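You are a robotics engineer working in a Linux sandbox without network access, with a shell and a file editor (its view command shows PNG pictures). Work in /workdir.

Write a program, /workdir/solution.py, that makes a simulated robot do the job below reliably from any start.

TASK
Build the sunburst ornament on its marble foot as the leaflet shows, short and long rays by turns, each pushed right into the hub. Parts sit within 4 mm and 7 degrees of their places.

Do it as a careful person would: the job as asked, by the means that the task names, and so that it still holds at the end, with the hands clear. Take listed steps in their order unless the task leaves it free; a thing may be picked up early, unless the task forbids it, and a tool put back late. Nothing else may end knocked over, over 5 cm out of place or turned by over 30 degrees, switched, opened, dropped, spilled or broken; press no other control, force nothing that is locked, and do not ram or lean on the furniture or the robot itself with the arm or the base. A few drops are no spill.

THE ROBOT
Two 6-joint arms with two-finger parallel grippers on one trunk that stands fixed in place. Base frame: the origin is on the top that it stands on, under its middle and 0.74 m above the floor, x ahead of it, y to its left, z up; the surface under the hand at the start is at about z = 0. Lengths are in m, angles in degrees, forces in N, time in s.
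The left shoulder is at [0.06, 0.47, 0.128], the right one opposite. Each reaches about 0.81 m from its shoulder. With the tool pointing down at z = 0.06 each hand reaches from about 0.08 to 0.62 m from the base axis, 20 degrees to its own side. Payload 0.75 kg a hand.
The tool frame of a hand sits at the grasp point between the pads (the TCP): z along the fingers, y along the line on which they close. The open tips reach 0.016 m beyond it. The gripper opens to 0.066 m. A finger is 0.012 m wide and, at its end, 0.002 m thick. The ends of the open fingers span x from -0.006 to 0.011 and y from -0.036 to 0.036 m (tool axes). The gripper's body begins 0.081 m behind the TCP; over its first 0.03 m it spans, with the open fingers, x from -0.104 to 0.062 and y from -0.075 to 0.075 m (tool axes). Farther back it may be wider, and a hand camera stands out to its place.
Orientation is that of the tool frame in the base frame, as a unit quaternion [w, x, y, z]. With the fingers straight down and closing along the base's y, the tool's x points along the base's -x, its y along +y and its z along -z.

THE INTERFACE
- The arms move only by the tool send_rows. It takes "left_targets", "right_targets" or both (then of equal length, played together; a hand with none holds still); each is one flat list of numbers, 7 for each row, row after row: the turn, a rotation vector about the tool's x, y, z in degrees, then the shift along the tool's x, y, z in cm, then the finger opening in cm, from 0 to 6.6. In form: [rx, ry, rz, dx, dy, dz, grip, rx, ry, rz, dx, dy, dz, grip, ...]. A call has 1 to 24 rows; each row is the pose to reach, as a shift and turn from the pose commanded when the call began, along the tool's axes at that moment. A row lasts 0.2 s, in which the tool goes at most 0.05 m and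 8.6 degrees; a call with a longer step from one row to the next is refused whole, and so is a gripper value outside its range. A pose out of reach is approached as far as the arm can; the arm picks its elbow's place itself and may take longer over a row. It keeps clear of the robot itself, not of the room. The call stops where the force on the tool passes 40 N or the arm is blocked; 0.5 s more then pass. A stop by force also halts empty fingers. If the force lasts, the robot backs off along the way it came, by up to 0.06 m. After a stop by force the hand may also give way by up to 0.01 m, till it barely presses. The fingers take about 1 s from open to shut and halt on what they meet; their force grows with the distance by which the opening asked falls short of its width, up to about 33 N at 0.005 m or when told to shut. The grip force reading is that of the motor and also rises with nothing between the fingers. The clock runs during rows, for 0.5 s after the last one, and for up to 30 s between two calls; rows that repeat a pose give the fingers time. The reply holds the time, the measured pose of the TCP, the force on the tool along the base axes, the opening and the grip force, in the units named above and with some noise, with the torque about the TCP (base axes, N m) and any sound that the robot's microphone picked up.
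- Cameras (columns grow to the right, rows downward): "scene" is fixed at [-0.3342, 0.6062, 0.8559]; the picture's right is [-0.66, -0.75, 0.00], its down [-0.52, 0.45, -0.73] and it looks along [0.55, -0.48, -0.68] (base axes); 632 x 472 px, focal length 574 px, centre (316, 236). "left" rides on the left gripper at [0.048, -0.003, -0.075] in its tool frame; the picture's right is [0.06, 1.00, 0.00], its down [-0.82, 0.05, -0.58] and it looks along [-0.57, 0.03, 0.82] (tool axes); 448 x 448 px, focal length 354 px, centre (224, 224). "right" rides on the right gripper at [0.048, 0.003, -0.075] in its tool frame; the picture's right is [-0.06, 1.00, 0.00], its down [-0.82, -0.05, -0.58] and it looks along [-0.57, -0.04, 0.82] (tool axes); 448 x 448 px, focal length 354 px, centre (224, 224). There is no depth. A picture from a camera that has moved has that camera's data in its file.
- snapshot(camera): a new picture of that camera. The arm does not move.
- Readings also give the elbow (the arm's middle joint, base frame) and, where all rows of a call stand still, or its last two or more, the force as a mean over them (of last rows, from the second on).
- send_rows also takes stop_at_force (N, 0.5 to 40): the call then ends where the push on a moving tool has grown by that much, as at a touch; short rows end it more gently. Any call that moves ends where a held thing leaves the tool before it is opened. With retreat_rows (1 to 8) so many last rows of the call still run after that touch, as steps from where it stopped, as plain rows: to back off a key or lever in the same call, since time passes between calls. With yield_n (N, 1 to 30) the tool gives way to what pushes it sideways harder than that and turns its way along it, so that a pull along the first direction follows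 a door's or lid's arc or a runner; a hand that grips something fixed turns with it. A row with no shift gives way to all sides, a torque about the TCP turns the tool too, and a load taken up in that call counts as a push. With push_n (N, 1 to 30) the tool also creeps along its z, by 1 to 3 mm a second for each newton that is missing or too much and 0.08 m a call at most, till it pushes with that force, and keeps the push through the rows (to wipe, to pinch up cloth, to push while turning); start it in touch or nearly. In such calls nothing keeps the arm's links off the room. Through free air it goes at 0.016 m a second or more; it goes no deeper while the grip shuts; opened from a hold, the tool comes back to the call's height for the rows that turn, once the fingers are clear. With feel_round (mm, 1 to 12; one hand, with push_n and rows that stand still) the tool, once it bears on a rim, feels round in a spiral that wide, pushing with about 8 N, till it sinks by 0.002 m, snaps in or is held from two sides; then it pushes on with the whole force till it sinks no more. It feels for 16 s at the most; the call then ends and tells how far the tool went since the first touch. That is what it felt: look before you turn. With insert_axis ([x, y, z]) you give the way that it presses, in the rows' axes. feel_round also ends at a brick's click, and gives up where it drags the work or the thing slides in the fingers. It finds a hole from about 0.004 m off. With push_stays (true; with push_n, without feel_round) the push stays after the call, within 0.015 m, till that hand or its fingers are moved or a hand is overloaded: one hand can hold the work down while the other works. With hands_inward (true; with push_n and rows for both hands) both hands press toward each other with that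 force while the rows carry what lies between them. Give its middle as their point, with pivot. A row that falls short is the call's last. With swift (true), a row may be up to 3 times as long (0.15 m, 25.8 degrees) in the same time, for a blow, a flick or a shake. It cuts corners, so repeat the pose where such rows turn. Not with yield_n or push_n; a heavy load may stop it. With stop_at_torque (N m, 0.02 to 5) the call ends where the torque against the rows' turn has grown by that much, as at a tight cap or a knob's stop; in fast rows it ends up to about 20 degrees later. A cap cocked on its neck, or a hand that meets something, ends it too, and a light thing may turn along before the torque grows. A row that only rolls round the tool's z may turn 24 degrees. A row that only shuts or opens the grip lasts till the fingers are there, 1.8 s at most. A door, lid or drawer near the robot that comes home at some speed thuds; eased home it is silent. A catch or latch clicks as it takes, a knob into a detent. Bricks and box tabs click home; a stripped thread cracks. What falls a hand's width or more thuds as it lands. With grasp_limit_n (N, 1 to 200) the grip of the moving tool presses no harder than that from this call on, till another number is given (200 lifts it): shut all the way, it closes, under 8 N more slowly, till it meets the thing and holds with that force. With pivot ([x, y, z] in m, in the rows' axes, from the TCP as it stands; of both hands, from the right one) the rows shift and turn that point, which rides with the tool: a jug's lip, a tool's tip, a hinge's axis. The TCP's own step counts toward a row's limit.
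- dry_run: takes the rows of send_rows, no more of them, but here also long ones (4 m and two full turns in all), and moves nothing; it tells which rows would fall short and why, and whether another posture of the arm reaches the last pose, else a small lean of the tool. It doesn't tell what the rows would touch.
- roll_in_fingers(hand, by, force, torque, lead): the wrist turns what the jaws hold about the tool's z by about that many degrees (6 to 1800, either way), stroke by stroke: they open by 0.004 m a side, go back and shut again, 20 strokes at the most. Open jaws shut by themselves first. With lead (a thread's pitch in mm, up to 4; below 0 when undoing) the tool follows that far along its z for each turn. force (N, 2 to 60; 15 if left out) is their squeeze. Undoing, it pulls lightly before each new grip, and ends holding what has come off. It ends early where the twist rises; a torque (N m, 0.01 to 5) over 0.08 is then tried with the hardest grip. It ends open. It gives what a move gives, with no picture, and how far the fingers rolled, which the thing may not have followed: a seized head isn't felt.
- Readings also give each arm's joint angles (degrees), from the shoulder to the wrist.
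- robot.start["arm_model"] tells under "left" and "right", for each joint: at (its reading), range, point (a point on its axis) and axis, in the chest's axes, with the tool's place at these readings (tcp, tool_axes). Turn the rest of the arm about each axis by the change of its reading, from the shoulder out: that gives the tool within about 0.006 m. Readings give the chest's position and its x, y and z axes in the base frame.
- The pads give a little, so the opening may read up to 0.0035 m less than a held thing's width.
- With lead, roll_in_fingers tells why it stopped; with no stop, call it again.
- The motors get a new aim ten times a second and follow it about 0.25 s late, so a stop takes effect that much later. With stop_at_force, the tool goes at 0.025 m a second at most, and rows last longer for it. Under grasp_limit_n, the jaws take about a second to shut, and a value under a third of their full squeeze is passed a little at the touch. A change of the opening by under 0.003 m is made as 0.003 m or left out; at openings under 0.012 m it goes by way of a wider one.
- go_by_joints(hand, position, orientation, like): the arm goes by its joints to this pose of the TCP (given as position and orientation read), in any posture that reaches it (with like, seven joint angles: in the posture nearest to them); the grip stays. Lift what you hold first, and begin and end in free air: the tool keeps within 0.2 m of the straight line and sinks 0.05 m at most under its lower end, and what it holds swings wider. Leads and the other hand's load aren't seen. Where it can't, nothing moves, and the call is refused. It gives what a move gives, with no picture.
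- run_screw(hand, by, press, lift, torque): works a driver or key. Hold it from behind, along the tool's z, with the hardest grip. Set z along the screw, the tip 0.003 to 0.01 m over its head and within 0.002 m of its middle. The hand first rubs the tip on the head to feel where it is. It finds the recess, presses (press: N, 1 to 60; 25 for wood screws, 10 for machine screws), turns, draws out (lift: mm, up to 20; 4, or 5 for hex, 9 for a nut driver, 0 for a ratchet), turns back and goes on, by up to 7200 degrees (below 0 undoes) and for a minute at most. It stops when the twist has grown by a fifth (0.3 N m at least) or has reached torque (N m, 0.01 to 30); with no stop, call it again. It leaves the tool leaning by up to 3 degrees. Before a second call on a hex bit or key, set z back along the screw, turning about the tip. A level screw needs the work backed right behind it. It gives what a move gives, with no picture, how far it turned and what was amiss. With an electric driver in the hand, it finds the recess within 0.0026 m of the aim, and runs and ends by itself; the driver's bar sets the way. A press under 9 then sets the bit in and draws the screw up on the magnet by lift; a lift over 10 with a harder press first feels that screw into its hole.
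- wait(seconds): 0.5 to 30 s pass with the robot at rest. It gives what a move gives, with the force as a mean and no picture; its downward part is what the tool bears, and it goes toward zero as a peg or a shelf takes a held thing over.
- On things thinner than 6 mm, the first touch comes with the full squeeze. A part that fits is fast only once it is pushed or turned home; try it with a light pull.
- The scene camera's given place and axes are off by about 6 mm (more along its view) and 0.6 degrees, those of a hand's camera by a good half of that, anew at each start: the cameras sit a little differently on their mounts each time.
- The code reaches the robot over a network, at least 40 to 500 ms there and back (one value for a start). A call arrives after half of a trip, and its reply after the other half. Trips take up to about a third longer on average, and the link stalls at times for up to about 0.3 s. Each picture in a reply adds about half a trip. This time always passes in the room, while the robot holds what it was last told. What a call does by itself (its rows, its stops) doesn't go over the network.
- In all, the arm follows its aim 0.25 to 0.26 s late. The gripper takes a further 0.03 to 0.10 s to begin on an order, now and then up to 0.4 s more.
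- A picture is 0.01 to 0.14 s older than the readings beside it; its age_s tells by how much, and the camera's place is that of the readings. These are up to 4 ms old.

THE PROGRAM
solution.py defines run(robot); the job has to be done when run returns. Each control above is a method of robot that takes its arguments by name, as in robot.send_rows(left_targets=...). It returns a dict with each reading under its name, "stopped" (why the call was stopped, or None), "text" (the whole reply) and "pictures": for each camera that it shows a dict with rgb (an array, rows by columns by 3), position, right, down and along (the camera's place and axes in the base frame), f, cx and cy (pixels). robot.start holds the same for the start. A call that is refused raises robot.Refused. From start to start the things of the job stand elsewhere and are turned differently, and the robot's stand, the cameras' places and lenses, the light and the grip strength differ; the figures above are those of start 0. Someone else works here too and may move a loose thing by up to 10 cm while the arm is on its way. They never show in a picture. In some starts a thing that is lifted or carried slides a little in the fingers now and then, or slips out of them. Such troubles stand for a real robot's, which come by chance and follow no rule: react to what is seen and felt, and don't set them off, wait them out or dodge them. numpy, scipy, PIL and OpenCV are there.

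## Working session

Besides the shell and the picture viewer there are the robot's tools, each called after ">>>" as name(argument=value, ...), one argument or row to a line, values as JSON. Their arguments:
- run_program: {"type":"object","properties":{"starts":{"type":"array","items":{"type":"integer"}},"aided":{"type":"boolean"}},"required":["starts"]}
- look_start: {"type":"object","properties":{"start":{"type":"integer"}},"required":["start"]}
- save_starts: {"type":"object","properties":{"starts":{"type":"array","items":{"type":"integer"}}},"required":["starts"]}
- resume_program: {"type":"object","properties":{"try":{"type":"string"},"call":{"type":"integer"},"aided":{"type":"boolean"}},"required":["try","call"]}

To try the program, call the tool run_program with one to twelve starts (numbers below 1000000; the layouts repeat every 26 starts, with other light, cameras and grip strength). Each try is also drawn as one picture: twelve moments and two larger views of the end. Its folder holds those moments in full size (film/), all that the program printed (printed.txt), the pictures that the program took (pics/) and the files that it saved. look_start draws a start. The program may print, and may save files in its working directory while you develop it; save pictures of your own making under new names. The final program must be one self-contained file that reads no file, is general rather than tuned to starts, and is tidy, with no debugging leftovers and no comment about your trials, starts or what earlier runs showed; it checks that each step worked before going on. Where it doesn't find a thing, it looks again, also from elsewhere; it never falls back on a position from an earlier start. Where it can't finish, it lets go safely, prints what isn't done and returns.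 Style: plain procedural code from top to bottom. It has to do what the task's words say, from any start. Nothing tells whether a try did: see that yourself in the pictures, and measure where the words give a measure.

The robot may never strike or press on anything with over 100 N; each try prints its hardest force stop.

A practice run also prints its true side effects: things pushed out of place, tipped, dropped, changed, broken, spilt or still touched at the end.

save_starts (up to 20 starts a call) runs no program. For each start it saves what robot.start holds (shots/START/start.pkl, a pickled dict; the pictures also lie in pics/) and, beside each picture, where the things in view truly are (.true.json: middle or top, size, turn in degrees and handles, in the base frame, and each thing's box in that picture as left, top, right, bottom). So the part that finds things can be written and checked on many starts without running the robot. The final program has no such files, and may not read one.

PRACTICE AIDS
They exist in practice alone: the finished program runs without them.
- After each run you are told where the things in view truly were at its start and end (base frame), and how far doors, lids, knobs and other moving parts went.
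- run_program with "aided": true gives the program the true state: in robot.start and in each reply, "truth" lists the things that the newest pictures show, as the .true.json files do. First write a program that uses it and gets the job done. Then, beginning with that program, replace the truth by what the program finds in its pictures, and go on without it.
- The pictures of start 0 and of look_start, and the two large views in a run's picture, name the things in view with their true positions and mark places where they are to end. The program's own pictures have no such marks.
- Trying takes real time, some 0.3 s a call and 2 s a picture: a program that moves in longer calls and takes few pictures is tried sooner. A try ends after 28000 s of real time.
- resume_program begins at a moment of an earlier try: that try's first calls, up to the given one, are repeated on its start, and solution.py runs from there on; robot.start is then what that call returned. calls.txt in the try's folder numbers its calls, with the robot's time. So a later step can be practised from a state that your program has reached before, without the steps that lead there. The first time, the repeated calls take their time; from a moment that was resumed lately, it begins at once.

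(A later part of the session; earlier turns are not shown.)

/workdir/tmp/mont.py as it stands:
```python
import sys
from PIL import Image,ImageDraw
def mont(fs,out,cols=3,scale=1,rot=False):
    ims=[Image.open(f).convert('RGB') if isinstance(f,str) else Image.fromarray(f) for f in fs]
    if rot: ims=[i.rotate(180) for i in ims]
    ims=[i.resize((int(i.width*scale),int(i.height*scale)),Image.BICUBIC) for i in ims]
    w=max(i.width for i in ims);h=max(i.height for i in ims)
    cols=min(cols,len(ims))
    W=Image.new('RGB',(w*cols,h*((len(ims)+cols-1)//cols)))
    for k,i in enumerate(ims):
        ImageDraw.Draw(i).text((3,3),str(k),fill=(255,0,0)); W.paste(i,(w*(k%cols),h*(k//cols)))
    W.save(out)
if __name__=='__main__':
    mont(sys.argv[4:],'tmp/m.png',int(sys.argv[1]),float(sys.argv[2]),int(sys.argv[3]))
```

```bash
cd /workdir && sed -n 1,400p src/p4_task.py
```

```text
# ---------------------------------------------------------------- looking over the bench

BENCH = np.array([[x, y, 0] for x in np.arange(-0.1, 0.51, 0.025) for y in np.arange(-0.55, 0.56, 0.025)])


def from_direction(way, weight):
    return lambda ways: weight * np.linalg.norm(ways - unit(np.array(way, float)), axis=1)


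def look(robot, hands, focus):
    """Takes a picture with each of these hands, and tells which things any of them showed."""
    return take_in([snapshot(robot, hand) for hand in hands], [each for name in focus for each in bearers(name)])


def survey(robot):
    """Finds the things on the bench from above, and with that the errors of both arms."""
    for hand in HANDS:
        reset_aim(robot, hand)
        with suppress(Failed):
            follow(robot, hand, way_up(hand))
    views = [("left", (0.15, 0.22, 0), (0.1, 0.1, 1), 0.42), ("left", (0.14, 0.05, 0), (0.5, 0.5, 1), 0.4),
             ("left", (0.36, 0.3, 0.05), (-0.35, -0.35, 1), 0.55), ("left", (0.08, 0.18, 0), (0.7, 0, 1), 0.4),
             ("right", (0.15, -0.22, 0), (0.1, -0.1, 1), 0.42), ("right", (0.14, 0, 0), (0.5, -0.5, 1), 0.4),
             ("right", (0.2, -0.1, 0), (-0.1, -0.7, 1), 0.35)]
    pictures = []
    for hand, target, way, far in views:
        with suppress(Failed):
            park(robot, OTHER[hand])
            move_to_view(robot, hand, np.array([target], float), far, from_direction(way, 6), THINGS)
            pictures.append(snapshot(robot, hand))
            take_in(pictures[-1:])
    calibrate(pictures)


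def search(robot, name):
    """Looks for a thing from one place after another, first near where it was last."""
    last = where(name)[:3, 3] * [1, 1, 0] if name in poses else (0.4 * X + 0.3 * Y if name == "leaflet" else 0.15 * X)
    hope = np.exp(-np.linalg.norm(BENCH - last, axis=1) / 0.1)
    near = np.linalg.norm(BENCH[:, None] - BENCH, axis=2) < 0.08
    for _ in range(2 if time_is_up() else 14):
        spots = near[(near @ hope).argmax()]
        points = BENCH[spots & (hope > 0.3 * hope[spots].max())]
        hope[spots] *= 0.3
        way, far = ((-0.35, -0.35, 1), 0.55) if name == "leaflet" else (Z + 0.3 * rng.normal(size=3), 0.32)
        for hand in sorted(HANDS, key=lambda each: 0.3 * bool(load_of(each)) - SIDE[each] * points[:, 1].mean()):
            with suppress(Failed):
                park(robot, OTHER[hand])
                move_to_view(robot, hand, points, far, from_direction(way, 3))
                picture = snapshot(robot, hand)
                take_in([picture])
                hope[tints_at(picture, unexplained(picture, name), BENCH) != UNSEEN] *= 0.25
                break
        if not missing(name):
            return
    raise Failed(f"the {kind_of(name)} is nowhere to be seen")


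def find(robot, name):
    """Searches for a thing, or for what bears it, if that is missing."""
    if name not in poses and name in SLOTS:
        name = SLOTS[name].bearer
    for each in reversed(bearers(name)):
        if missing(each):
            search(robot, each)


def lose(name):
    hand_over(name, None)
    lost.add(name)


def drop(name):
    lose(name)
    fallen.update({name} & BEADS.keys())


def confirm(robot, name):
    """Makes sure from nearby that a thing is where it is believed; else it, or what bears it, is lost."""
    root = bearers(name)[-1]
    for _ in range(3):
        if missing(name):
            break
        middle = middle_of(name)[None]
        for hand in sorted(HANDS, key=lambda each: bool(load_of(each)) - SIDE[each] * middle[0, 1]):
            with suppress(Failed):
                move_to_view(robot, hand, middle, 0.22, from_direction(Z + 0.6 * rng.normal(size=3), 2), [name])
                break
        seen = look(robot, [hand], [name])
        if name in seen:
            return
    else:
        if parents[name] not in HANDS:
            lose(name if root in seen else root)
    raise Failed(f"the {kind_of(name)} is not where it was")


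# ---------------------------------------------------------------- choosing grips

PASSING_COST = 3.5  # of passing a part to the other hand
AWKWARD = 9  # a grip that costs more is worth some trouble to avoid


def symmetries(kind, step=12):
    """The turns after which a part is as good as before."""
    spins = turn(2, np.arange(0, 360, 180 if kind == "hub" else step) * DEG)
    return np.concatenate([spins, spins @ turn(0, np.pi)]) if kind in BEADS else spins


def grips_from(rows, frames, width):
    """Tool poses for gripping something this wide, each in all the frames, and their costs.

    A row gives x and z of the pads in the frame, how far out on the fingers that is, roll, lean and cost.
    """
    x, z, out, roll, lean, costs = np.array(rows, float).T
    tools = (shift(np.outer(x, X) * MM + np.outer(z, Z) * MM) @ turn(0, roll * DEG) @ turn(1, lean * DEG + np.pi)
             @ shift(-PAD_X * X - np.outer(out, Z) * MM))
    return SimpleNamespace(tools=(frames @ tools[:, None]).reshape(-1, 4, 4), costs=np.repeat(costs, len(frames)),
                           opening=min(width + 0.016, WIDE_OPEN), skew=0)


def grip_rows(kind):
    """The ways to hold a part; the deep grips hold best."""
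    if kind in BEADS:
        return [(0, 0, out, roll, lean, cost + (lean / 80) ** 2 + abs(roll) / 10)
                for out, cost in ((4, 0), (9, 0.7), (12.5, 2.5)) for lean in range(-90, 91, 6) for roll in (-12, 0, 12)]
    if kind == "hub":
        spots = (0, 10), (0, 22), (0, 30), (-14, 26), (14, 26), (-25, 15), (25, 15)
        return [(x, z, 9, 0, lean, (lean / 110) ** 2 + (z - 10) / 12 + abs(x) / 14)
                for x, z in spots for lean in range(-90, 91, 5)]
    top = RAY_LENGTH[kind] / MM
    by_head = [(0, top - below, out, 0, lean, cost + min(((lean + 15) / 55) ** 2, 1.5))
               for below, out, cost in ((16, 2, 0), (14, 8, 0.8), (10, 8, 2), (15, 12.5, 2.5))
               for lean in range(-120, 121, 10)]
    return by_head + [(0, z, 6, 0, side * lean, 1.5) for z in ((37,) if top < 100 else (50, 68))
                      for lean in range(70 if z < 40 else 60, 121, 10) for side in (-1, 1)]


def grips_on(kind):
    return grips_from(grip_rows(kind), symmetries(kind), width_of(kind))


def skewed(grips, skew):
    """The same grips turned about the part's z: the fingers open fully, and turn the part as they shut."""
    return SimpleNamespace(tools=turn(2, skew) @ grips.tools, costs=grips.costs + abs(skew) / (7 * DEG),
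                           opening=WIDE_OPEN, skew=skew)


def backed_off(tools, distances):
    return slide(tools, -tools[..., :3, 2], distances)


def fitting_strokes(hand, name, seat, tools):
    """Strokes that fit a part held at these tool poses (part axes) and leave it, and their costs."""
    tools, axis = place_of(seat) @ tools, place_of(seat)[:3, 2]
    strokes = postures(hand, np.concatenate([slide(tools, axis, [seat.depth + 0.02, seat.depth / 2, -0.003]),
                                             backed_off(tools, [0.035])], 1))
    return strokes, stroke_costs(hand, strokes, obstacles(hand, [name], False), width_of(seat.kind) + 0.02)


def grips_for(hand, name, seat):
    """The grips on a part, with what it costs to fit it so or else to pass it on."""
    grips, count = grips_on(seat.kind), len(symmetries(seat.kind))
    fitting = fitting_strokes(hand, name, seat, grips.tools)[1].reshape(-1, count).min(1)
    leaves_room = np.array(grip_rows(seat.kind))[:, 2] > 3
    passing = np.where(leaves_room, PASSING_COST + 3 * (fitting.min() < np.inf), np.inf)
    grips.costs += np.repeat(np.minimum(fitting, passing), count)
    return grips


def way_out(name):
    """The shift that frees a part from what bears it."""
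    if parents[name] in (None, *HANDS):
        return 0.015 * Z * (parents[name] is None)
    return 0.028 * where(name)[:3, 2]


def plan_grip(hand, name, grips, way):
    """Strokes that take a part with each grip and then shift it this way, and their costs."""
    there = where(name) @ grips.tools
    strokes = postures(hand, np.concatenate([backed_off(there, [0.04, 0.018, 0]), slide(there, way, [1])], 1))
    bodies = obstacles(hand, [], parents[name] == OTHER[hand])
    costs = stroke_costs(hand, strokes, bodies, grips.opening, grips.costs, 2.5)
    return SimpleNamespace(hand=hand, name=name, grips=grips, strokes=strokes, costs=costs,
                           best=costs.min(initial=np.inf))


def best_plan(names, grips):
    """The easiest way to take one of these parts, given each hand's grips."""
    return min((plan_grip(hand, name, grips[hand], way_out(name)) for name in names for hand in HANDS),
               key=lambda plan: plan.best)


# ---------------------------------------------------------------- taking parts

def gripping(hand):
    return arms[hand].grip == 0 and arms[hand].opening > 1.5 * MM


def check_grip(hand):
    if not gripping(hand):
        raise Failed(f"the {kind_of(load_of(hand))} has slipped out")


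def let_go(robot, hand):
    """Opens the fingers as widely as there is room, so that they drag nothing along, and backs off."""
    stroke, bodies = postures(hand, backed_off(where(hand), [0, 0.02])), obstacles(hand)
    set_grip(robot, hand, max(arms[hand].opening + np.array([0.012, 0.018, 0.024, 0.03]), key=lambda opening: min(
        clearance(hand, stroke, bodies, opening).min(), 0.005) + 0.05 * opening))
    move_straight(robot, hand, -0.04 * where(hand)[:3, 2])


def approach(robot, hand, name, grips, way):
    """Brings the open fingers to one of the grips on a thing, watching it."""
    plan, confirmed = plan_grip(hand, name, grips, way), False
    for _ in range(4):
        nearness = np.nan_to_num(0.2 * travel(plan.strokes[:, 0], joints(hand)))
        k = go(robot, hand, plan.strokes, plan.costs + nearness, grips.opening)
        before = where(name)
        seen = name in look(robot, [hand], [name]) or confirmed and not missing(name)
        if not seen:
            confirm(robot, name)
            confirmed = True
        plan, change = plan_grip(hand, name, grips, way), to_twist(inverse(before) @ where(name))
        if seen and np.isfinite(plan.costs[k]) and np.linalg.norm(change * np.repeat([0.04, 1], 3)) < 0.008:
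            break
    else:
        raise Failed(f"the {kind_of(name)} can't be approached")
    for _ in range(2):
        tool = where(name) @ grips.tools[k]
        creep_up(robot, hand, tool, tool[:3, 2], PAD, 1.3 * MM)
        look(robot, [hand], [name])
        if missing(name) or np.linalg.norm((where(name) @ grips.tools[k] - tool)[:3, 3]) < 1.5 * MM:
            break


def close_on(robot, hand, name, grips, way):
    """Brings the open fingers round a part and shuts them."""
    approach(robot, hand, name, grips, way)
    set_grip(robot, hand, 0)
    if missing(name) or not gripping(hand) or arms[hand].opening > grips.opening - 0.013:
        set_grip(robot, hand, grips.opening)
        move_straight(robot, hand, -0.04 * where(hand)[:3, 2])
        confirm(robot, name)
        raise Failed(f"the fingers missed the {kind_of(name)}")


def take_over(hand, name):
    hand_over(name, hand)
    doubt_more(name, spread(1.5, 1.5, 1, 0.3))
    unsettle(name)


def pick(robot, hand, name, grips):
    """Takes a part out of its holder or off the bench."""
    close_on(robot, hand, name, grips, way_out(name))
    way, bearer = way_out(name), parents[name]
    poses[name] = poses[name] @ turn(2, grips.skew)
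    take_over(hand, name)
    if grips.skew:
        displace(bearer, poses[bearer] @ turn(2, 0.8 * grips.skew))
    elif bearer:
        unsettle(bearer, 0.3)
    move_straight(robot, hand, way + 0.005 * unit(way), 0.2)
    check_grip(hand)
    look(robot, [hand], [name])
    # A part that has slid down between the fingers may still be in its slot.
    for slot in berths(name):
        offset = offset_from(slot, name)[0]
        if np.linalg.norm(offset[:2]) < 0.01 and offset[2] < slot.depth + 0.008:
            move_straight(robot, hand, (slot.depth + 0.012 - offset[2]) * unit(way), 0.2)


def hold_out(robot, giver, name, grips):
    """Brings a held part to where the other hand can take it, and rules out grips that meet these fingers."""
    taker, tools = OTHER[giver], poses[name] @ grips.tools
    bodies = hand_bodies(np.eye(4), arms[giver].opening) + hand_bodies(shift(-0.02 * Z), arms[giver].opening + 0.014)
    balls = np.vstack([hand_balls(grips.opening), hand_balls(arms[giver].opening)])
    grips.costs += gap_costs(gaps(carry(tools, balls[:, :3]), balls[:, 3], bodies) - 2 * MM)
    count = 60000
    choice = rng.choice(np.argsort(grips.costs)[:60], count)
    parts = shift(rng.uniform([0.18, -0.15, 0.12], [0.34, 0.15, 0.3], (count, 3)))
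    parts[:, :3, :3] = Rotation.from_quat(rng.normal(size=(count, 4))).as_matrix()
    giving = postures(giver, backed_off(parts @ inverse(poses[name]), [0, 0.04]))
    taking = postures(taker, backed_off(parts @ inverse(poses[name]) @ tools[choice], [0.04, 0]))
    room = np.minimum(slack(giver, giving), slack(taker, taking)).min(1)
    costs = grips.costs[choice] + 0.4 * travel(giving[:, 0], joints(giver)) + 0.4 * travel(taking[:, 0], HOME[taker])
    costs = np.where(room > 10 * DEG, costs + 5 * parts[:, 2, 3], np.inf)
    costs[np.argsort(costs)[60:]] = np.inf
    around = {hand: obstacles(hand, [name], False) for hand in HANDS}
    for k in np.flatnonzero(np.isfinite(costs)):
        gap = min(clearance(giver, giving[k], around[giver], grips.opening, name).min(),
                  clearance(taker, taking[k], around[taker], grips.opening).min(),
                  clearance(taker, taking[k], arm_bodies(giver, giving[k, 0])[:len(LINKS)], grips.opening).min())
        costs[k] += gap_costs(gap - 0.012)
    go(robot, giver, giving, costs)


def pass_on(robot, giver, name, seat):
    """Passes a part to the other hand in mid-air."""
    taker = OTHER[giver]
    grips = grips_for(taker, name, seat)
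    hold_out(robot, giver, name, grips)
    check_grip(giver)
    unsettle(name, 0.3)
    look(robot, [giver], [name])
    close_on(robot, taker, name, grips, 0 * Z)
    take_over(taker, name)
    let_go(robot, giver)
    check_grip(taker)
    look(robot, [giver, taker], [name])


def put_down(robot, hand, name):
    """Lays a held part on a free spot of the bench."""
    count, balls = 20000, BALLS[kind_of(name)]
    parts = shift(rng.uniform([0.15, -0.35, 0], [0.4, 0.35, 0], (count, 3)))
    parts[:, :3, :3] = Rotation.from_quat(rng.normal(size=(count, 4))).as_matrix()
    parts[:, 2, 3] = 2 * MM - (carry(parts, balls[:, :3])[..., 2] - balls[:, 3]).min(1)
    tools, centres = parts @ inverse(poses[name]), carry(parts, balls[:, :3])
    strokes = postures(hand, np.concatenate([slide(tools, Z, [0.03, 0]), backed_off(tools, [0.04])], 1))
    around = obstacles(hand, [], False)
    costs = 100 * centres[..., 2].mean(1) + 100 * (FAR - gaps(centres, balls[:, 3], around[1:]))
    costs += 8 * (1 - np.abs(parts[:, 2, 2])) * (name in BEADS)
    k = go(robot, hand, strokes, stroke_costs(hand, strokes, around, arms[hand].opening + 0.014, costs, 1))
    follow(robot, hand, strokes[k, 1:2], 0.3)
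    drop(name)
    let_go(robot, hand)
    find(robot, name)


# ---------------------------------------------------------------- making room


def displace(holder, pose):
    """Notes that a holder has slid over the bench to about this pose."""
    origins.setdefault(holder, poses[holder])
    flat = shift(pose[:3, 3] * [1, 1, 0]) @ turn(2, np.arctan2(pose[1, 0], pose[0, 0]))
    note(holder, None, flat, spread(0.02, 7, 6, 0.05))


def angle_between(first, second):
    return np.arctan2(np.cross(first, second)[2], first @ second)


def keyed_slides(offset, yaws):
    """Grips and moves (own axes) that slide the hub holder: held by the hub or its pin, it takes any yaw."""
    if parents["hub"] == "hub holder":
        grips = grips_from(grip_rows("hub"), poses["hub"] @ symmetries("hub"), width_of("hub"))
    else:
        rows = [(0, 33, 12, 0, lean, (lean / 60) ** 2) for lean in range(-60, 61, 10)]
        grips = grips_from(rows, turn(2, np.arange(4) * np.pi / 2), 8 * MM)
    return [(grips, shift(offset) @ turn(2, yaw)) for yaw in yaws]


def free_slides(offset):
    """The same for the ray holder: it swivels about a long ray like a trailer, or arcs before two fingertips.

    The ray is taken just above its hole, for a pull from higher than half the holder's width tips that over.
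    """
    far, slides = np.linalg.norm(offset), []
    rows = [(0, 33, 9, 0, lean, -1) for lean in range(-80, 81, 5) if abs(lean) > 40]
    for slot in (slot for slot in SLOTS.values() if slot.kind == "long ray" and occupant(slot)):
        hitch = slot.pose[:3, 3] * [1, 1, 0]
        bearing, fading = angle_between(hitch, offset), far * np.linalg.norm(hitch) / (0.08 ** 2 + hitch @ hitch)
        yaw = bearing - 2 * np.arctan(np.tan(bearing / 2) * np.exp(-fading))
        if far < 0.14 or abs(bearing) < np.pi / 2:
            grips = grips_from(rows, slot.pose @ symmetries(slot.kind), width_of(slot.kind))
            slides.append((grips, shift(offset + hitch) @ turn(2, yaw) @ shift(-hitch)))
    rows = [(0, 0, 17, 0, lean, ((abs(lean) - 35) / 30) ** 2 - 2) for lean in range(-80, 81, 5)]
    for side in turn(2, np.arange(4) * np.pi / 2):
        yaw = 2 * angle_between(-side[:3, 0], offset)
        if abs(yaw) < min(far / 0.3, 0.4):
            out = np.abs(side[:3, 0]) @ BLOCKS["ray holder"][1] + 8 * MM
            grips = grips_from(rows, side @ shift([out, 0, 0.012]) @ turn(2, np.array([0, np.pi])), WIDE_OPEN)
            slides.append((grips, shift(offset) @ turn(2, yaw)))
    return slides


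def slides_of(holder, offset, yaws):
    """The grips that slide a holder by about this offset (own axes) past everything, each with its end pose."""
    slides = keyed_slides(offset, yaws) if holder == "hub holder" else free_slides(offset)
    return [(grips, where(holder) @ move) for grips, move in slides
            if abs(to_twist(move)[2]) < 0.7 and way_is_clear(holder, where(holder) @ move)]


def stages_to(holder, end, count):
    change = to_twist(inverse(where(holder)) @ end)
    return where(holder) @ from_twist(np.outer(np.linspace(0, 1, count + 1)[1:], change))


def way_is_clear(holder, end):
    balls, bodies = BALLS[holder], obstacles("left", [holder, *borne_by(holder)], False)
    room = gaps(carry(stages_to(holder, end, 8), balls[:, :3]), balls[:, 3], bodies[1:])
    return room.min() > 0 and room[-1] > 5 * MM


def plan_drag(holder, grips, end):
    """The easiest way to slide a holder to this pose with one of these grips."""
```

```bash
cd /workdir && sed -n 400,790p src/p4_task.py; cat src/dev.py
```

```text
    """The easiest way to slide a holder to this pose with one of these grips."""
    plans, tools = [], stages_to(holder, end, 3) @ grips.tools[:, None]
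    for hand in HANDS:
        strokes = postures(hand, np.concatenate([tools, backed_off(tools[:, -1], [0.04])], 1))
        costs = stroke_costs(hand, strokes, obstacles(hand, [holder, *borne_by(holder)], False), grips.opening)
        plans.append(plan_grip(hand, holder, SimpleNamespace(**vars(grips) | {"costs": grips.costs + costs}), 0 * Z))
    plan = min(plans, key=lambda each: each.best)
    plan.end = end
    return plan


def plan_room(names, grips, least):
    """The drag that best frees all these parts, if it and the hardest grip after it cost less than the least."""
    best = None
    for holder in BLOCKS:
        if missing(holder) or np.linalg.norm(middle_of(holder) - middle_of(names[0])) > 0.3:
            continue
        start = poses[holder]
        for far, way in product(np.arange(0.04, 0.3, 0.04), turn(2, np.arange(0, 360, 20) * DEG)[:, :3, 1]):
            for handles, end in slides_of(holder, far * way, np.radians([0, -20, 20])):
                effort = 2 + far / 0.08 + abs(angle_between(start[:3, 0], end[:3, 0])) / 0.3
                effort += abs(way[0]) * far / 0.06 * (holder == "ray holder")
                poses[holder], after = end, 0
                for name in names:
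                    after = max(after, best_plan([name], grips).best if effort + after < least - 2 else np.inf)
                poses[holder] = start
                plan = plan_drag(holder, handles, end) if effort + after < least else None
                if plan and effort + after + plan.best / 2 < least:
                    best, least = plan, effort + after + plan.best / 2
    return best


def drag(robot, plan):
    """Slides a holder over the bench as planned, and looks where it has got to."""
    hand, holder = plan.hand, plan.name
    (approach if plan.grips.opening == WIDE_OPEN else close_on)(robot, hand, holder, plan.grips, 0 * Z)
    held = relative(holder, hand)[0]
    try:
        follow(robot, hand, postures(hand, shift(2 * MM * Z) @ stages_to(holder, plan.end, 20) @ inverse(held)), 0.2)
    finally:
        displace(holder, where(hand) @ held)
    for part in borne_by(holder):
        unsettle(part)
    let_go(robot, hand)
    confirm(robot, holder)


def astray(holder, pose):
    """How far such a pose is off and turned from where a holder stood; up to 1 each it is as good as back."""
    change = to_twist(inverse(origins[holder]) @ pose)
    return np.array([np.linalg.norm(change[3:5]) / 0.035, abs(change[2]) / (22 * DEG)])


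def put_back(robot, holder):
    """Slides a holder back to where it stood, in several goes if need be."""
    def still_to_do(pose):
        off, turned = astray(holder, pose)
        return off + 3 * turned ** 2

    for _ in range(6):
        if holder not in origins or missing(holder) or astray(holder, where(holder)).max() < 1:
            return
        home, now = to_twist(inverse(where(holder)) @ origins[holder]), still_to_do(where(holder))
        shares = rng.choice([1, min(0.11 / np.linalg.norm(home[3:]), 1)], (150, 1))
        offsets = (shares * home[3:] + rng.normal(size=(150, 3)) * np.linspace(0, 0.03, 150)[:, None]) * [1, 1, 0]
        slides = [each for offset in offsets for each in slides_of(holder, offset, home[2:3])]
        best, least = None, np.inf
        for handles, end in sorted(slides, key=lambda each: still_to_do(each[1])):
            left = still_to_do(end)
            plan = plan_drag(holder, handles, end) if left < min(now - 0.2, least / 3 - 0.3) else None
            if plan and 3 * left + plan.best < least:
                best, least = plan, 3 * left + plan.best
        if best is None:
            break
        drag(robot, best)
    raise Failed(f"the {holder} can't be put back")


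# ---------------------------------------------------------------- fitting parts

def filled(seat):
    name = None if missing(seat.bearer) else occupant(seat)
    return name is not None and offset_from(seat, name)[0][2] < 2.5 * MM


def carrying_strokes(hand, name, seat):
    """For each symmetry of a held part, the stroke that fits it, and its cost."""
    turns = symmetries(seat.kind, 6)
    return turns, *fitting_strokes(hand, name, seat, turns @ inverse(poses[name]))


def carrying_cost(name, seat):
    return carrying_strokes(parents[name], name, seat)[2].min()


def watch(robot, hand, name, seat, stroke, eyes):
    """Puts the free hand's camera where it sees the seat across the lines of sight from the eyes so far."""
    place = place_of(seat)
    points = carry(place, mouth_of(seat.kind) + np.outer(seat.depth + np.array([0.002, 0.012, 0.025]), Z))
    ways = unit(np.array(eyes) - points[0])
    keep_off = [body for q in stroke[1:] for body in arm_bodies(hand, q)]

    def liking(views):
        return 3 * ((views @ ways.T) ** 2).sum(1) + 4 * (views @ place[:3, 2] - 0.4) ** 2

    for far in (0.16, 0.26):
        with suppress(Failed):
            move_to_view(robot, OTHER[hand], points, far, liking, [name], keep_off)
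            break
    eyes.append(where(OTHER[hand] + " camera")[:3, 3])


def line_up(robot, hand, name, seat, stroke, eyes):
    """Brings the held part to just before its seat, as both cameras see it."""
    mouth, misses = mouth_of(seat.kind), 0
    for count in range(9):
        seen = look(robot, [hand, OTHER[hand]], [name, seat.bearer])
        check_grip(hand)
        if missing(seat.bearer):
            break
        offset, tilt, doubt = offset_from(seat, name)
        aside = np.linalg.norm(offset[:2])
        if not {name, seat.bearer} <= seen or doubt > (0.5 + 0.15 * misses) * MM * seat.play:
            misses += 1
            if misses > 3:
                break
            watch(robot, hand, name, seat, stroke, eyes)
        elif aside < (0.8 + 0.1 * count) * MM and offset[2] < seat.depth + 5 * MM and tilt < 2 * DEG * seat.play:
            return
        else:
            tool = place_of(seat) @ shift((seat.depth + 3 * MM) * Z) @ inverse(poses[name])
            creep_up(robot, hand, tool, -place_of(seat)[:3, 2], carry(poses[name], mouth[None])[0], 0.65 * MM)
    if seat.bearer not in seen:
        confirm(robot, seat.bearer)
    if name not in seen:
        put_down(robot, hand, name)
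    raise Failed(f"the {seat.kind} can't be lined up")


def advance(robot, hand, name, seat, stop, stir=0.0):
    """Slides the held part along its seat's axis to this height, stirs there, and tells how far it stays short."""
    start = stop if stir else offset_from(seat, name)[0][2]
    offsets = np.outer(np.linspace(start, stop, 2 + int(abs(start - stop) / 0.004))[1:], Z)
    if stir:
        shares = np.linspace(0, 1, 21)
        offsets = offsets + stir * np.sin(np.pi * shares[:, None]) * turn(2, 5 * np.pi * shares)[:, :3, 0]
    follow(robot, hand, postures(hand, place_of(seat) @ shift(offsets) @ inverse(poses[name])))
    return offset_from(seat, name)[0][2] - stop


def hub_askew():
    return to_twist(poses["hub"])[2] if parents.get("hub") == "foot" else 0


def square_hub(robot, hand, name):
    """Turns the hub square with the foot, within its play on the post, by a ray that sticks out of its side."""
    for _ in range(3):
        if abs(hub_askew()) < 1.2 * DEG:
            return
        back = where("foot") @ turn(2, -np.clip(hub_askew(), -3 * DEG, 3 * DEG)) @ inverse(where("foot"))
        follow(robot, hand, postures(hand, back @ tool_at(hand, arms[hand].goal + arms[hand].error))[None], 0.2)
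        unsettle("hub")
        look(robot, [OTHER[hand]], [name, "hub"])


def push_home(robot, hand, name, seat):
    """Slides an engaged part on in short stages, so that a jam meets little force, and lets it go."""
    for count in range(3):
        height = offset_from(seat, name)[0][2]
        for stop in np.linspace(height, -(2 + count) * MM, 2 + int(max(height, 0) / 0.011))[1:]:
            if advance(robot, hand, name, seat, stop) > 4.5 * MM or count:
                if advance(robot, hand, name, seat, stop, 1.5 * MM) > 4.5 * MM:
                    break
        unsettle(name, 0.3)
        unsettle(seat.bearer, 0.7 if seat.bearer == "hub" else 0.1)
        look(robot, [OTHER[hand]], [name, seat.bearer])
        if offset_from(seat, name)[0][2] < 1.5 * MM:
            break
    if abs(seat.socket) > 1:
        square_hub(robot, hand, name)
    hand_over(name, seat.bearer)
    unsettle(name, 1.5)
    unsettle(seat.bearer, 1.0 if seat.bearer == "hub" else 0.2)
    let_go(robot, hand)
    if name not in look(robot, [hand, OTHER[hand]], [name]):
        confirm(robot, name)


def engage(robot, hand, name, seat):
    """Carries a held part to a seat and a little way into it."""
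    turns, strokes, costs = carrying_strokes(hand, name, seat)
    k = go(robot, hand, strokes, costs + np.nan_to_num(0.3 * travel(strokes[:, 0], joints(hand))))
    check_grip(hand)
    reframe(name, inverse(turns[k]))
    unsettle(name, 0.3)
    eyes = [where(hand + " camera")[:3, 3]]
    for _ in range(3):
        watch(robot, hand, name, seat, strokes[k], eyes)
        line_up(robot, hand, name, seat, strokes[k], eyes)
        entry = seat.depth - 6 * MM
        if advance(robot, hand, name, seat, entry) < 2.5 * MM or advance(robot, hand, name, seat, entry, 2.2 * MM) < 2.8 * MM:
            look(robot, [OTHER[hand]], [name, seat.bearer])
            if engaged(seat, name):
                return
        advance(robot, hand, name, seat, seat.depth + 10 * MM)
        unsettle(name, 0.6)
        unsettle(seat.bearer, 0.5)
    raise Failed(f"the {seat.kind} doesn't go in")


def push_again(robot, name, seat):
    """Takes hold of a part that is in its seat, and pushes it home."""
    grips = grips_on(seat.kind)
    way = -(offset_from(seat, name)[0][2] + 3 * MM) * place_of(seat)[:3, 2]
    plan = min((plan_grip(hand, name, grips, way) for hand in HANDS if not load_of(hand)), key=lambda each: each.best)
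    close_on(robot, plan.hand, name, grips, way)
    take_over(plan.hand, name)
    watch(robot, plan.hand, name, seat, np.tile(joints(plan.hand), (2, 1)), [where(plan.hand + " camera")[:3, 3]])
    look(robot, [plan.hand, OTHER[plan.hand]], [name, seat.bearer])
    push_home(robot, plan.hand, name, seat)


# ---------------------------------------------------------------- the job

def fetch(robot, names, seat):
    """Picks up the one of these parts that is easiest to take and fit, and makes room for that if need be."""
    grips = {hand: grips_for(hand, names[0], seat) for hand in HANDS}
    plan = best_plan(names, grips)
    if plan.best > AWKWARD and parents[names[0]] == "hub holder":
        for skew in np.radians([16, -16, 24, -24, 32, -32, 40, -40]):
            other = best_plan(names, {hand: skewed(grips[hand], skew) for hand in HANDS})
            plan = other if other.best < plan.best else plan
    elif plan.best > AWKWARD:
        room = plan_room(names, grips, min(plan.best + 2, 2 * AWKWARD))
        if room:
            drag(robot, room)
        elif plan.best > AWKWARD + 3 and seat.kind in BEADS:
            rake(robot, seat.kind)
        plan = best_plan(names, grips)
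    if np.isinf(plan.best):
        for name in names:
            confirm(robot, name)
        raise Failed(f"no {seat.kind} is in reach")
    pick(robot, plan.hand, plan.name, plan.grips)
    return plan.name


def bring(robot, names, seat):
    """Gets one of these parts into the mouth of a seat, and tells which."""
    name = next((each for each in names if parents[each] in HANDS), None) or fetch(robot, names, seat)
    for _ in range(2):
        if carrying_cost(name, seat) > AWKWARD:
            attempt(robot, pass_on, parents[name], name, seat)
        if parents[name] not in HANDS:
            raise Failed(f"the {seat.kind} is no longer in hand")
    engage(robot, parents[name], name, seat)
    return name


def stow(robot, name):
    """Returns a held part to a free slot of its holder, or else lays it on the bench."""
    slots = [slot for slot in berths(name) if slot.bearer in BLOCKS and carrying_cost(name, slot) < 2 * AWKWARD]
    if slots:
        slot = min(slots, key=lambda each: carrying_cost(name, each))
        attempt(robot, engage, parents[name], name, slot)
        if parents[name] in HANDS and engaged(slot, name):
            push_home(robot, parents[name], name, slot)
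    if parents[name] in HANDS:
        put_down(robot, parents[name], name)


def rake(robot, bead):
    """Draws a bead that lies behind the arms' reach forward, with the tip of a long ray in its bore."""
    middle = middle_of(bead)
    forward = turn(2, 15 * DEG * np.sign(middle[1]))
    mouth = shift(middle + BEADS[bead][1] * Z) @ forward @ turn(1, 22 * DEG)
    bore = SimpleNamespace(kind="long ray", bearer=bead, depth=13 * MM, play=2,
                           pose=inverse(where(bead)) @ mouth @ shift(-13 * MM * Z))
    rays = [name for name in borne_by("ray holder") if kind_of(name) == bore.kind]
    if not rays or middle[0] > 0.06 or abs(where(bead)[2, 2]) < 0.95:
        return
    ray = bring(robot, rays, bore)
    advance(robot, parents[ray], ray, bore, 0)
    move_straight(robot, parents[ray], 0.07 * forward[:3, 0], 0.12)
    move_straight(robot, parents[ray], 0.04 * mouth[:3, 2], 0.2)
    poses[bead] = shift(0.065 * forward[:3, 0]) @ poses[bead]
    drop(bead)
    stow(robot, ray)
    find(robot, bead)


def fill(robot, seat):
    """Gets a part of the right kind into a seat."""
    if any(name and kind_of(name) != seat.kind for name in map(load_of, HANDS)):
        empty_hands(robot)
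    find(robot, seat.bearer)
    names = [name for name in THINGS if kind_of(name) == seat.kind and parents.get(name) != seat.bearer]
    for name in names:
        with suppress(Failed):
            find(robot, name)
    if occupant(seat):
        return filled(seat) or push_again(robot, occupant(seat), seat)
    names = [name for name in names if not missing(name) and parents[name] != seat.bearer]
    if not names:
        raise Failed(f"no {seat.kind} is to be found")
    name = bring(robot, names, seat)
    push_home(robot, parents[name], name, seat)


def recover(robot):
    """After a mishap: notes what has left the fingers, and lets go of what is borne by something else."""
    for hand in HANDS:
        name = load_of(hand)
        if name and (not gripping(hand) or any(engaged(seat, name) for seat in berths(name))):
            drop(name)
        if arms[hand].grip == 0 and not load_of(hand):
            with suppress(Failed):
                let_go(robot, hand)


def attempt(robot, step, *arguments):
    """Does a step, and tidies up if it fails."""
    try:
        step(robot, *arguments)
    except Failed as trouble:
        print(trouble)
        recover(robot)


def empty_hands(robot):
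    for hand in HANDS:
        if load_of(hand):
            attempt(robot, stow, load_of(hand))


def build(robot):
    """Fills the seats in the leaflet's order."""
    for seat in SEATS:
        for arm in arms.values():
            arm.dead_ends = []
        if seat.kind in RAY_LENGTH:
            attempt(robot, put_back, "hub holder" if seat.kind == "short ray" else "ray holder")
        for _ in range(3):
            for _ in range(2):
                if not filled(seat) and not time_is_up():
                    attempt(robot, fill, seat)
            empty_hands(robot)
        if not filled(seat) and seat.bearer == "foot":
            return


def inspect(robot):
    """Looks at every fitted part once more."""
    for name in found_things():
        if "foot" in bearers(name)[1:]:
            unsettle(name, 0.7)
    unchecked = {name for name in found_things() if "foot" in bearers(name)}
    for hand in HANDS:
        park(robot, OTHER[hand])
        front = where("foot")[:3, 1] * np.sign(where("foot")[0, 1]) + 0.3 * Z + 0.4 * SIDE[hand] * Y
        move_to_view(robot, hand, carry(where("foot"), 0.13 * Z[None]), 0.27, from_direction(front, 4), THINGS)
        unchecked -= look(robot, [hand], unchecked)
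    for name in unchecked:
        confirm(robot, name)
    if abs(hub_askew()) > 2.5 * DEG and filled(SEATS[-2]):
        push_again(robot, occupant(SEATS[-2]), SEATS[-2])


def run(robot):
    begin(robot)
    survey(robot)
    for name in STANDING:
        attempt(robot, find, name)
    for _ in range(2):
        build(robot)
        if not missing("foot"):
            attempt(robot, inspect)
        if all(filled(seat) for seat in SEATS):
            break
    empty_hands(robot)
    for holder in BLOCKS:
        attempt(robot, put_back, holder)
    for hand in HANDS:
        attempt(robot, park, hand)
    undone = [seat.kind + f" in socket {seat.socket}" * (seat.bearer == "hub") for seat in SEATS if not filled(seat)]
    print("Not fitted: " + ", ".join(undone) if undone else "The ornament is built.")


# ================================================================ DEV ONLY
import pickle, time, traceback, sys, os
np.set_printoptions(precision=2, suppress=True, linewidth=200)
DEV = SimpleNamespace(n=0, pics=[], log=[], fits=[], t0=time.time(), t=0, truth={}, raw=[], out=open('dev.txt', 'w'))
def dev_fmt(T):
    return f"{T[:3,3]*1000} rot {to_twist(T)[:3]/DEG}"
def say(*a):
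    print(f"[{DEV.n} t{DEV.t:.0f} r{time.time()-DEV.t0:.0f}]", *a, flush=True, file=DEV.out)
class Spy:
    def __init__(s, robot): s.r = robot; s.start = robot.start; s.Refused = robot.Refused
    def __getattr__(s, name):
        def call(**kw):
            DEV.n += 1
            try: reply = getattr(s.r, name)(**kw)
            except s.r.Refused as e:
                say("REFUSED", name, e); raise
            DEV.t = reply.get("t", DEV.t)
            if name not in ("snapshot", "dry_run"): DEV.last = reply
            for th in reply.get("truth", None) or []: DEV.truth[th["name"]] = th
            if name == "dry_run" and "fall short" in reply["text"]: say("dry:", reply["text"][:200])
            if name not in ("snapshot", "dry_run"):
                extra = [l for l in reply["text"].split("\n") if not l.startswith(("t:", "left_", "right_", "chest", "left joints", "right joints", "stops so far"))]
                if extra or reply["stopped"]: say("REPLY", reply["stopped"], extra)
            return reply
        return call
def dev_overlay(pic):
    im = cv2.resize(np.ascontiguousarray(pic.rgb), None, fx=2, fy=2, interpolation=cv2.INTER_CUBIC)
    cam = where(pic.hand + " camera")
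    for n, ok in pic.ok.items():
        if n not in poses: continue
        T = inverse(cam) @ where(n)
        rows, _ = showing(pic, kind_of(n), T, cam, hiding(pic.hand, [n]))
        col = (0, 200, 255) if ok is None else (0, 255, 0) if ok else (255, 0, 0)
        for u, v in pixels(pic, carry(T, rows[::2, :3])):
            x, y = int(round(2 * u)), int(round(2 * v)); im[y:y + 2, x:x + 2] = col
    cv2.putText(im, f"{pic.n} {pic.hand}", (30, 30), 0, 0.9, (255, 255, 0), 2)
    cv2.imwrite(f"o{pic.n:04d}.jpg", im[..., ::-1], [1, 85])
def dev_flush():
    while DEV.pics:
        pic = DEV.pics.pop(0); dev_overlay(pic); say("pic", pic.n, pic.hand, " ".join(pic.fits)); pic.fits.clear()
def wrap(name):
    def deco(f):
        g = globals()[name]; globals()[name] = lambda *a, **k: f(g, *a, **k)
    return deco
@wrap("picture_from")
def _(g, hand, data):
    p = g(hand, data); p.rgb = data["rgb"]; p.n = DEV.n; p.ok = {}; p.fits = []; DEV.pics.append(p); return p
@wrap("snapshot")
def _(g, *a):
    p = g(*a); DEV.raw.append((p.n, p.hand, remembered(), {h: dict(vars(arms[h])) for h in HANDS})); return p
@wrap("fit")
def _(g, p, n, *a):
    r = g(p, n, *a)
    if r: p.fits.append(f"{n.replace(' ','').replace('holder','H').replace('short','s').replace('long','l').replace('ray','r')}:{r.support:.2f}/{r.strain:.0f}")
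    return r
@wrap("sight")
def _(g, p, n, *a):
    r = p.ok[n] = g(p, n, *a); return r
@wrap("follow")
def _(g, robot, hand, path, *a, **k):
    dev_flush()
    g(robot, hand, path, *a, **k); arm = arms[hand]; r = DEV.last
    DEV.log.append((DEV.n, hand, arm.aim.copy(), arm.read.copy(), r[hand + "_contact_force"], r[hand + "_wrist_torque"], load_of(hand), arm.goal.copy(), arm.rising.copy()))
    name = load_of(hand)
    if name and getattr(DEV, "seat", None):
        m, tilt, doubt = offset_from(DEV.seat, name)
        if np.linalg.norm(m[:2]) < 0.02: say(f"   mouth {m*1000} (entry {DEV.seat.depth*1000:.0f}) tilt {tilt/DEG:.1f} +-{doubt*1000:.2f} F {r[hand + '_contact_force']} off {(arm.goal-arm.read)/DEG} w {arm.opening*1000:.1f}")
@wrap("set_grip")
def _(g, robot, hand, *a):
    dev_flush(); r = g(robot, hand, *a); say("grip", hand, f"{a[0]*1000:.0f} -> {arms[hand].opening*1000:.1f} mm {DEV.last[hand + '_finger_force']} N"); return r
@wrap("go")
def _(g, robot, hand, strokes, costs, *a):
    dev_flush(); k = g(robot, hand, strokes, costs, *a); say("go", sys._getframe(2).f_code.co_name, hand, (strokes[k, 0] / DEG).round(), f"cost {costs[k]:.1f} best {costs.min():.1f} of {np.isfinite(costs).sum()}"); return k
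@wrap("creep_up")
def _(g, robot, hand, tool, way, point, *a):
    n = DEV.n; r = g(robot, hand, tool, way, point, *a)
    say("creep", DEV.n - n, "calls; miss", (inverse(tool) @ where(hand) @ np.r_[point, 1] - np.r_[point, 1])[:3] * 1000, "rot", to_twist(inverse(tool) @ where(hand))[:3] / DEG); return r
@wrap("look")
def _(g, robot, hands, focus):
    r = g(robot, hands, focus); dev_flush()
    name = list(focus)[0] if focus else "foot"
    if getattr(DEV, "seat", None) and not missing(name) and kind_of(name) == DEV.seat.kind:
        m, tilt, doubt = offset_from(DEV.seat, name)
        if np.linalg.norm(m[:2]) < 0.02: say(f"   seen  {m*1000} tilt {tilt/DEG:.1f} +-{doubt*1000:.2f}")
    return r
@wrap("discover")
def _(g, p, n):
    r = g(p, n); p.fits.append(f"<discover {n} {r:.2f}>"); return r
def dev_grip(name):
    T = inverse(poses[name]); pad = carry(T, np.array([[PAD_X, 0, 0.009]]))[0]
    return f"pad {pad*1000} lean {np.degrees(np.arctan2(T[2,0], -T[2,2])):.0f} roll {np.degrees(np.arcsin(T[2,1])):.0f} w {arms[parents[name]].opening*1000:.1f}"
def dev_state():
    for n in found_things(): say("  ", n, "on", parents[n], dev_fmt(poses[n]))
    for h in HANDS: say("  ", h, arms[h].error / DEG, "+-", np.sqrt(np.diag(covariance)[ROWS[h]]) / DEG, "cam", dev_fmt(inverse(CAMERA[h]) @ poses[h + " camera"]))
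def dev_save(tag):
    dev_flush(); pickle.dump((remembered(), {h: vars(arms[h]) for h in HANDS}, {k: v for k, v in globals().items() if k in DEV_KEEP}), open(f"ck{DEV.n:04d}.pkl", "wb")); say("CHECKPOINT", tag)
DEV_KEEP = ("fallen", "origins")
def dev_load(path):
    m, a, g = pickle.load(open(path, "rb")); m = (*m, set())[:5]; DEV.n = int(path[-8:-4])
    for h in HANDS: vars(arms[h]).update(a[h])
    recall(m); globals().update(g)
    for h in HANDS: arms[h].dead_ends = []
@wrap("survey")
def _(g, robot):
    g(robot); DEV.fits.clear(); dev_state(); dev_save("survey")
@wrap("pick")
def _(g, robot, hand, name, *a):
    DEV.seat = None; say("PICK", name, hand, "skew", round(a[0].skew / DEG)); r = g(robot, hand, name, *a); say("  in hand", dev_grip(name)); return r
@wrap("pass_on")
def _(g, robot, hand, name, *a):
    DEV.seat = None; say("PASS", name, hand); r = g(robot, hand, name, *a); say("  in hand", dev_grip(name)); return r
@wrap("rake")
def _(g, robot, name):
    say("RAKE", name); g(robot, name); say("  raked", dev_fmt(where(name))); dev_save("raked")
@wrap("stow")
def _(g, robot, name):
    say("STOW", name); return g(robot, name)
@wrap("engage")
def _(g, robot, hand, name, seat):
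    DEV.seat = seat; say("INSERT", name, hand); return g(robot, hand, name, seat)
@wrap("search")
def _(g, robot, name):
    say("SEARCH", name); return g(robot, name)
@wrap("confirm")
def _(g, robot, name):
    say("CONFIRM", name); return g(robot, name)
@wrap("recover")
def _(g, robot):
    dev_flush(); say("TROUBLE", repr(sys.exc_info()[1]), "lost", lost); g(robot); dev_save("recovered")
@wrap("fill")
def _(g, robot, seat):
    g(robot, seat); name = occupant(seat)
    say("FITTED", name, seat.socket, name and offset_from(seat, name)[0] * 1000, filled(seat), 'hub', 'hub' in poses and dev_fmt(poses['hub'])); dev_save(f"fitted {name}")
@wrap("put_back")
def _(g, robot, h):
    t = time.time(); g(robot, h)
    if h in origins: say("BACK", h, f"astray {astray(h, where(h))} {time.time() - t:.0f}s")
@wrap("drag")
def _(g, robot, plan):
    DEV.seat = None; h = plan.name; a = where(h); say("DRAG", h, plan.hand, (plan.end - a)[:3, 3] * 1000, "turn", round(to_twist(inverse(a) @ plan.end)[2] / DEG), f"cost {plan.best:.1f} open {plan.grips.opening*1000:.0f} at {plan.grips.tools[plan.costs.argmin()][:3, 3] * 1000}")
    g(robot, plan); say("  dragged", (where(h) - a)[:3, 3] * 1000, "turn", round(to_twist(inverse(a) @ where(h))[2] / DEG, 1)); dev_save("dragged")
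@wrap("plan_room")
def _(g, names, grips, least):
    t = time.time(); r = g(names, grips, least); say("ROOM", names, least, r is not None, f"{time.time() - t:.0f}s"); return r
@wrap("put_down")
def _(g, robot, hand, name):
    DEV.seat = None; say("PUTDOWN", name, hand); return g(robot, hand, name)
@wrap("square_hub")
def _(g, robot, hand, name):
    a = hub_askew(); g(robot, hand, name); say(f"SQUARE {a/DEG:.1f} -> {hub_askew()/DEG:.1f}")
@wrap("push_again")
def _(g, robot, name, seat):
    DEV.seat = seat; say("AGAIN", name); return g(robot, name, seat)
@wrap("inspect")
def _(g, robot):
    DEV.seat = None; say("INSPECT"); g(robot); say("  inspected", [filled(s) for s in SEATS], dev_fmt(poses["hub"]))
_run = run
def run(robot):
    try:
        (dev_main if "dev_main" in globals() else _run)(Spy(robot))
    except Exception:
        traceback.print_exc(file=DEV.out); print('CRASH', repr(sys.exc_info()[1]))
    dev_flush(); dev_state(); pickle.dump(DEV.log, open("log.pkl", "wb")); pickle.dump(DEV.raw, open("raw.pkl", "wb")); say("END")
```

```bash
cd /workdir && cp -r src src_036 && cat tmp/load.py && cat tmp/lg.sh && ls -d */ | tail -50 && ls runs 2>/dev/null | tail -20
```

```text
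import sys,glob,types,pickle,time,os
sys.path.insert(0,'/workdir/tmp')
src=''.join(open(f).read() for f in sorted(glob.glob('/workdir/src/p*.py')))
if open('/workdir/tmp/sol_all.py').read()!=src:
    open(f'/tmp/s{os.getpid()}','w').write(src); os.system(f'mv /tmp/s{os.getpid()} /workdir/tmp/sol_all.py')
from sol_all import *
import sol_all as M
from mont import mont
RAYS=[n for n in SLOTS if n!='hub']
np.set_printoptions(precision=3,suppress=True,linewidth=170)
def campose(d):
    T=shift(d['position']); u,_,v=np.linalg.svd(np.stack([d['right'],d['down'],d['along']],1)); T[:3,:3]=u@v; return T
def overlay(pic,rgb,names,scale=2,ok={}):
    im=cv2.resize(np.ascontiguousarray(rgb),None,fx=scale,fy=scale,interpolation=cv2.INTER_CUBIC)
    cam=where(pic.hand+' camera')
    for n in names:
        if n not in poses: continue
        T=inverse(cam)@where(n); rows,_=showing(pic,kind_of(n),T,cam,hiding(pic.hand,[n]))
        col=(0,200,255) if ok.get(n) is None else (0,255,0) if ok[n] else (255,0,0)
        for u,v in pixels(pic,carry(T,rows[:,:3])):
            x,y=int(round((u+0.5)*scale-1)),int(round((v+0.5)*scale-1)); im[y:y+2,x:x+2]=col
    return im
import json
from PIL import Image
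def ck(path):
    m,a,g=pickle.load(open(path,'rb'))
    for h in HANDS: vars(arms[h]).update(a[h])
    recall((*m,set())[:5]); vars(M).update(g)
def loadpic(run,n):
    f=[f for f in glob.glob(f'{run}/pics/{n:03d}_*.json') if 'true' not in f][0]; d=json.load(open(f)); h=f.split('_')[-1][:-5]
    d['rgb']=np.array(Image.open(f[:-5]+'.png').convert('RGB')); return h,d
def replay(run,n):
    raw=pickle.load(open(run+'/raw.pkl','rb')); fs=[f for f in sorted(glob.glob(run+'/pics/*.png'),key=lambda f:int(os.path.basename(f).split('_')[0])) if '/000_' not in f and 'scene' not in f]
    fs=fs[len(fs)-len(raw):]
    k=[r[0] for r in raw].index(n); _,h,m,a=raw[k]
    for g in HANDS: vars(arms[g]).update(a[g])
    recall((*m,set())[:5]); d=json.load(open(fs[k][:-4]+'.json')); d=dict(d); d['rgb']=np.array(Image.open(fs[k]).convert('RGB'))
    d.setdefault('cx',224); d.setdefault('cy',224)
    p=picture_from(h,d); p.rgb=d['rgb']; return p
#!/bin/bash
# lg.sh run from to [pattern]: compact log
awk -v a=$2 -v b=$3 '{n=substr($1,2)+0} n>=a && n<=b' /workdir/runs/$1/dev.txt | grep -v "stops so far: ., the hardest at .. N'\]$" | grep -E "${4:-.}" | sed -E 's/ t[0-9]+ r[0-9]+\]/]/; s/ off \[.*\] w/ w/; s/\(entry [0-9]+\) //; s/(leaflet|hubH|rH|largebead|smallbead):[0-9.\/]+ ?//g' | tr -s ' ' | cut -c1-${W:-190}
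__pycache__/
pics/
runs/
shots/
src/
src_019/
src_022/
src_024/
src_027/
src_031/
src_036/
start0/
tmp/
030_start28
030_start34
030_start45
030_start46
030_start48
030_start51
031_start54
031_start60
031_start71
031_start72
031_start74
031_start77
032_start71
033_start71
034_start72
035_start72
036_start53
036_start61
036_start62
036_start64
```

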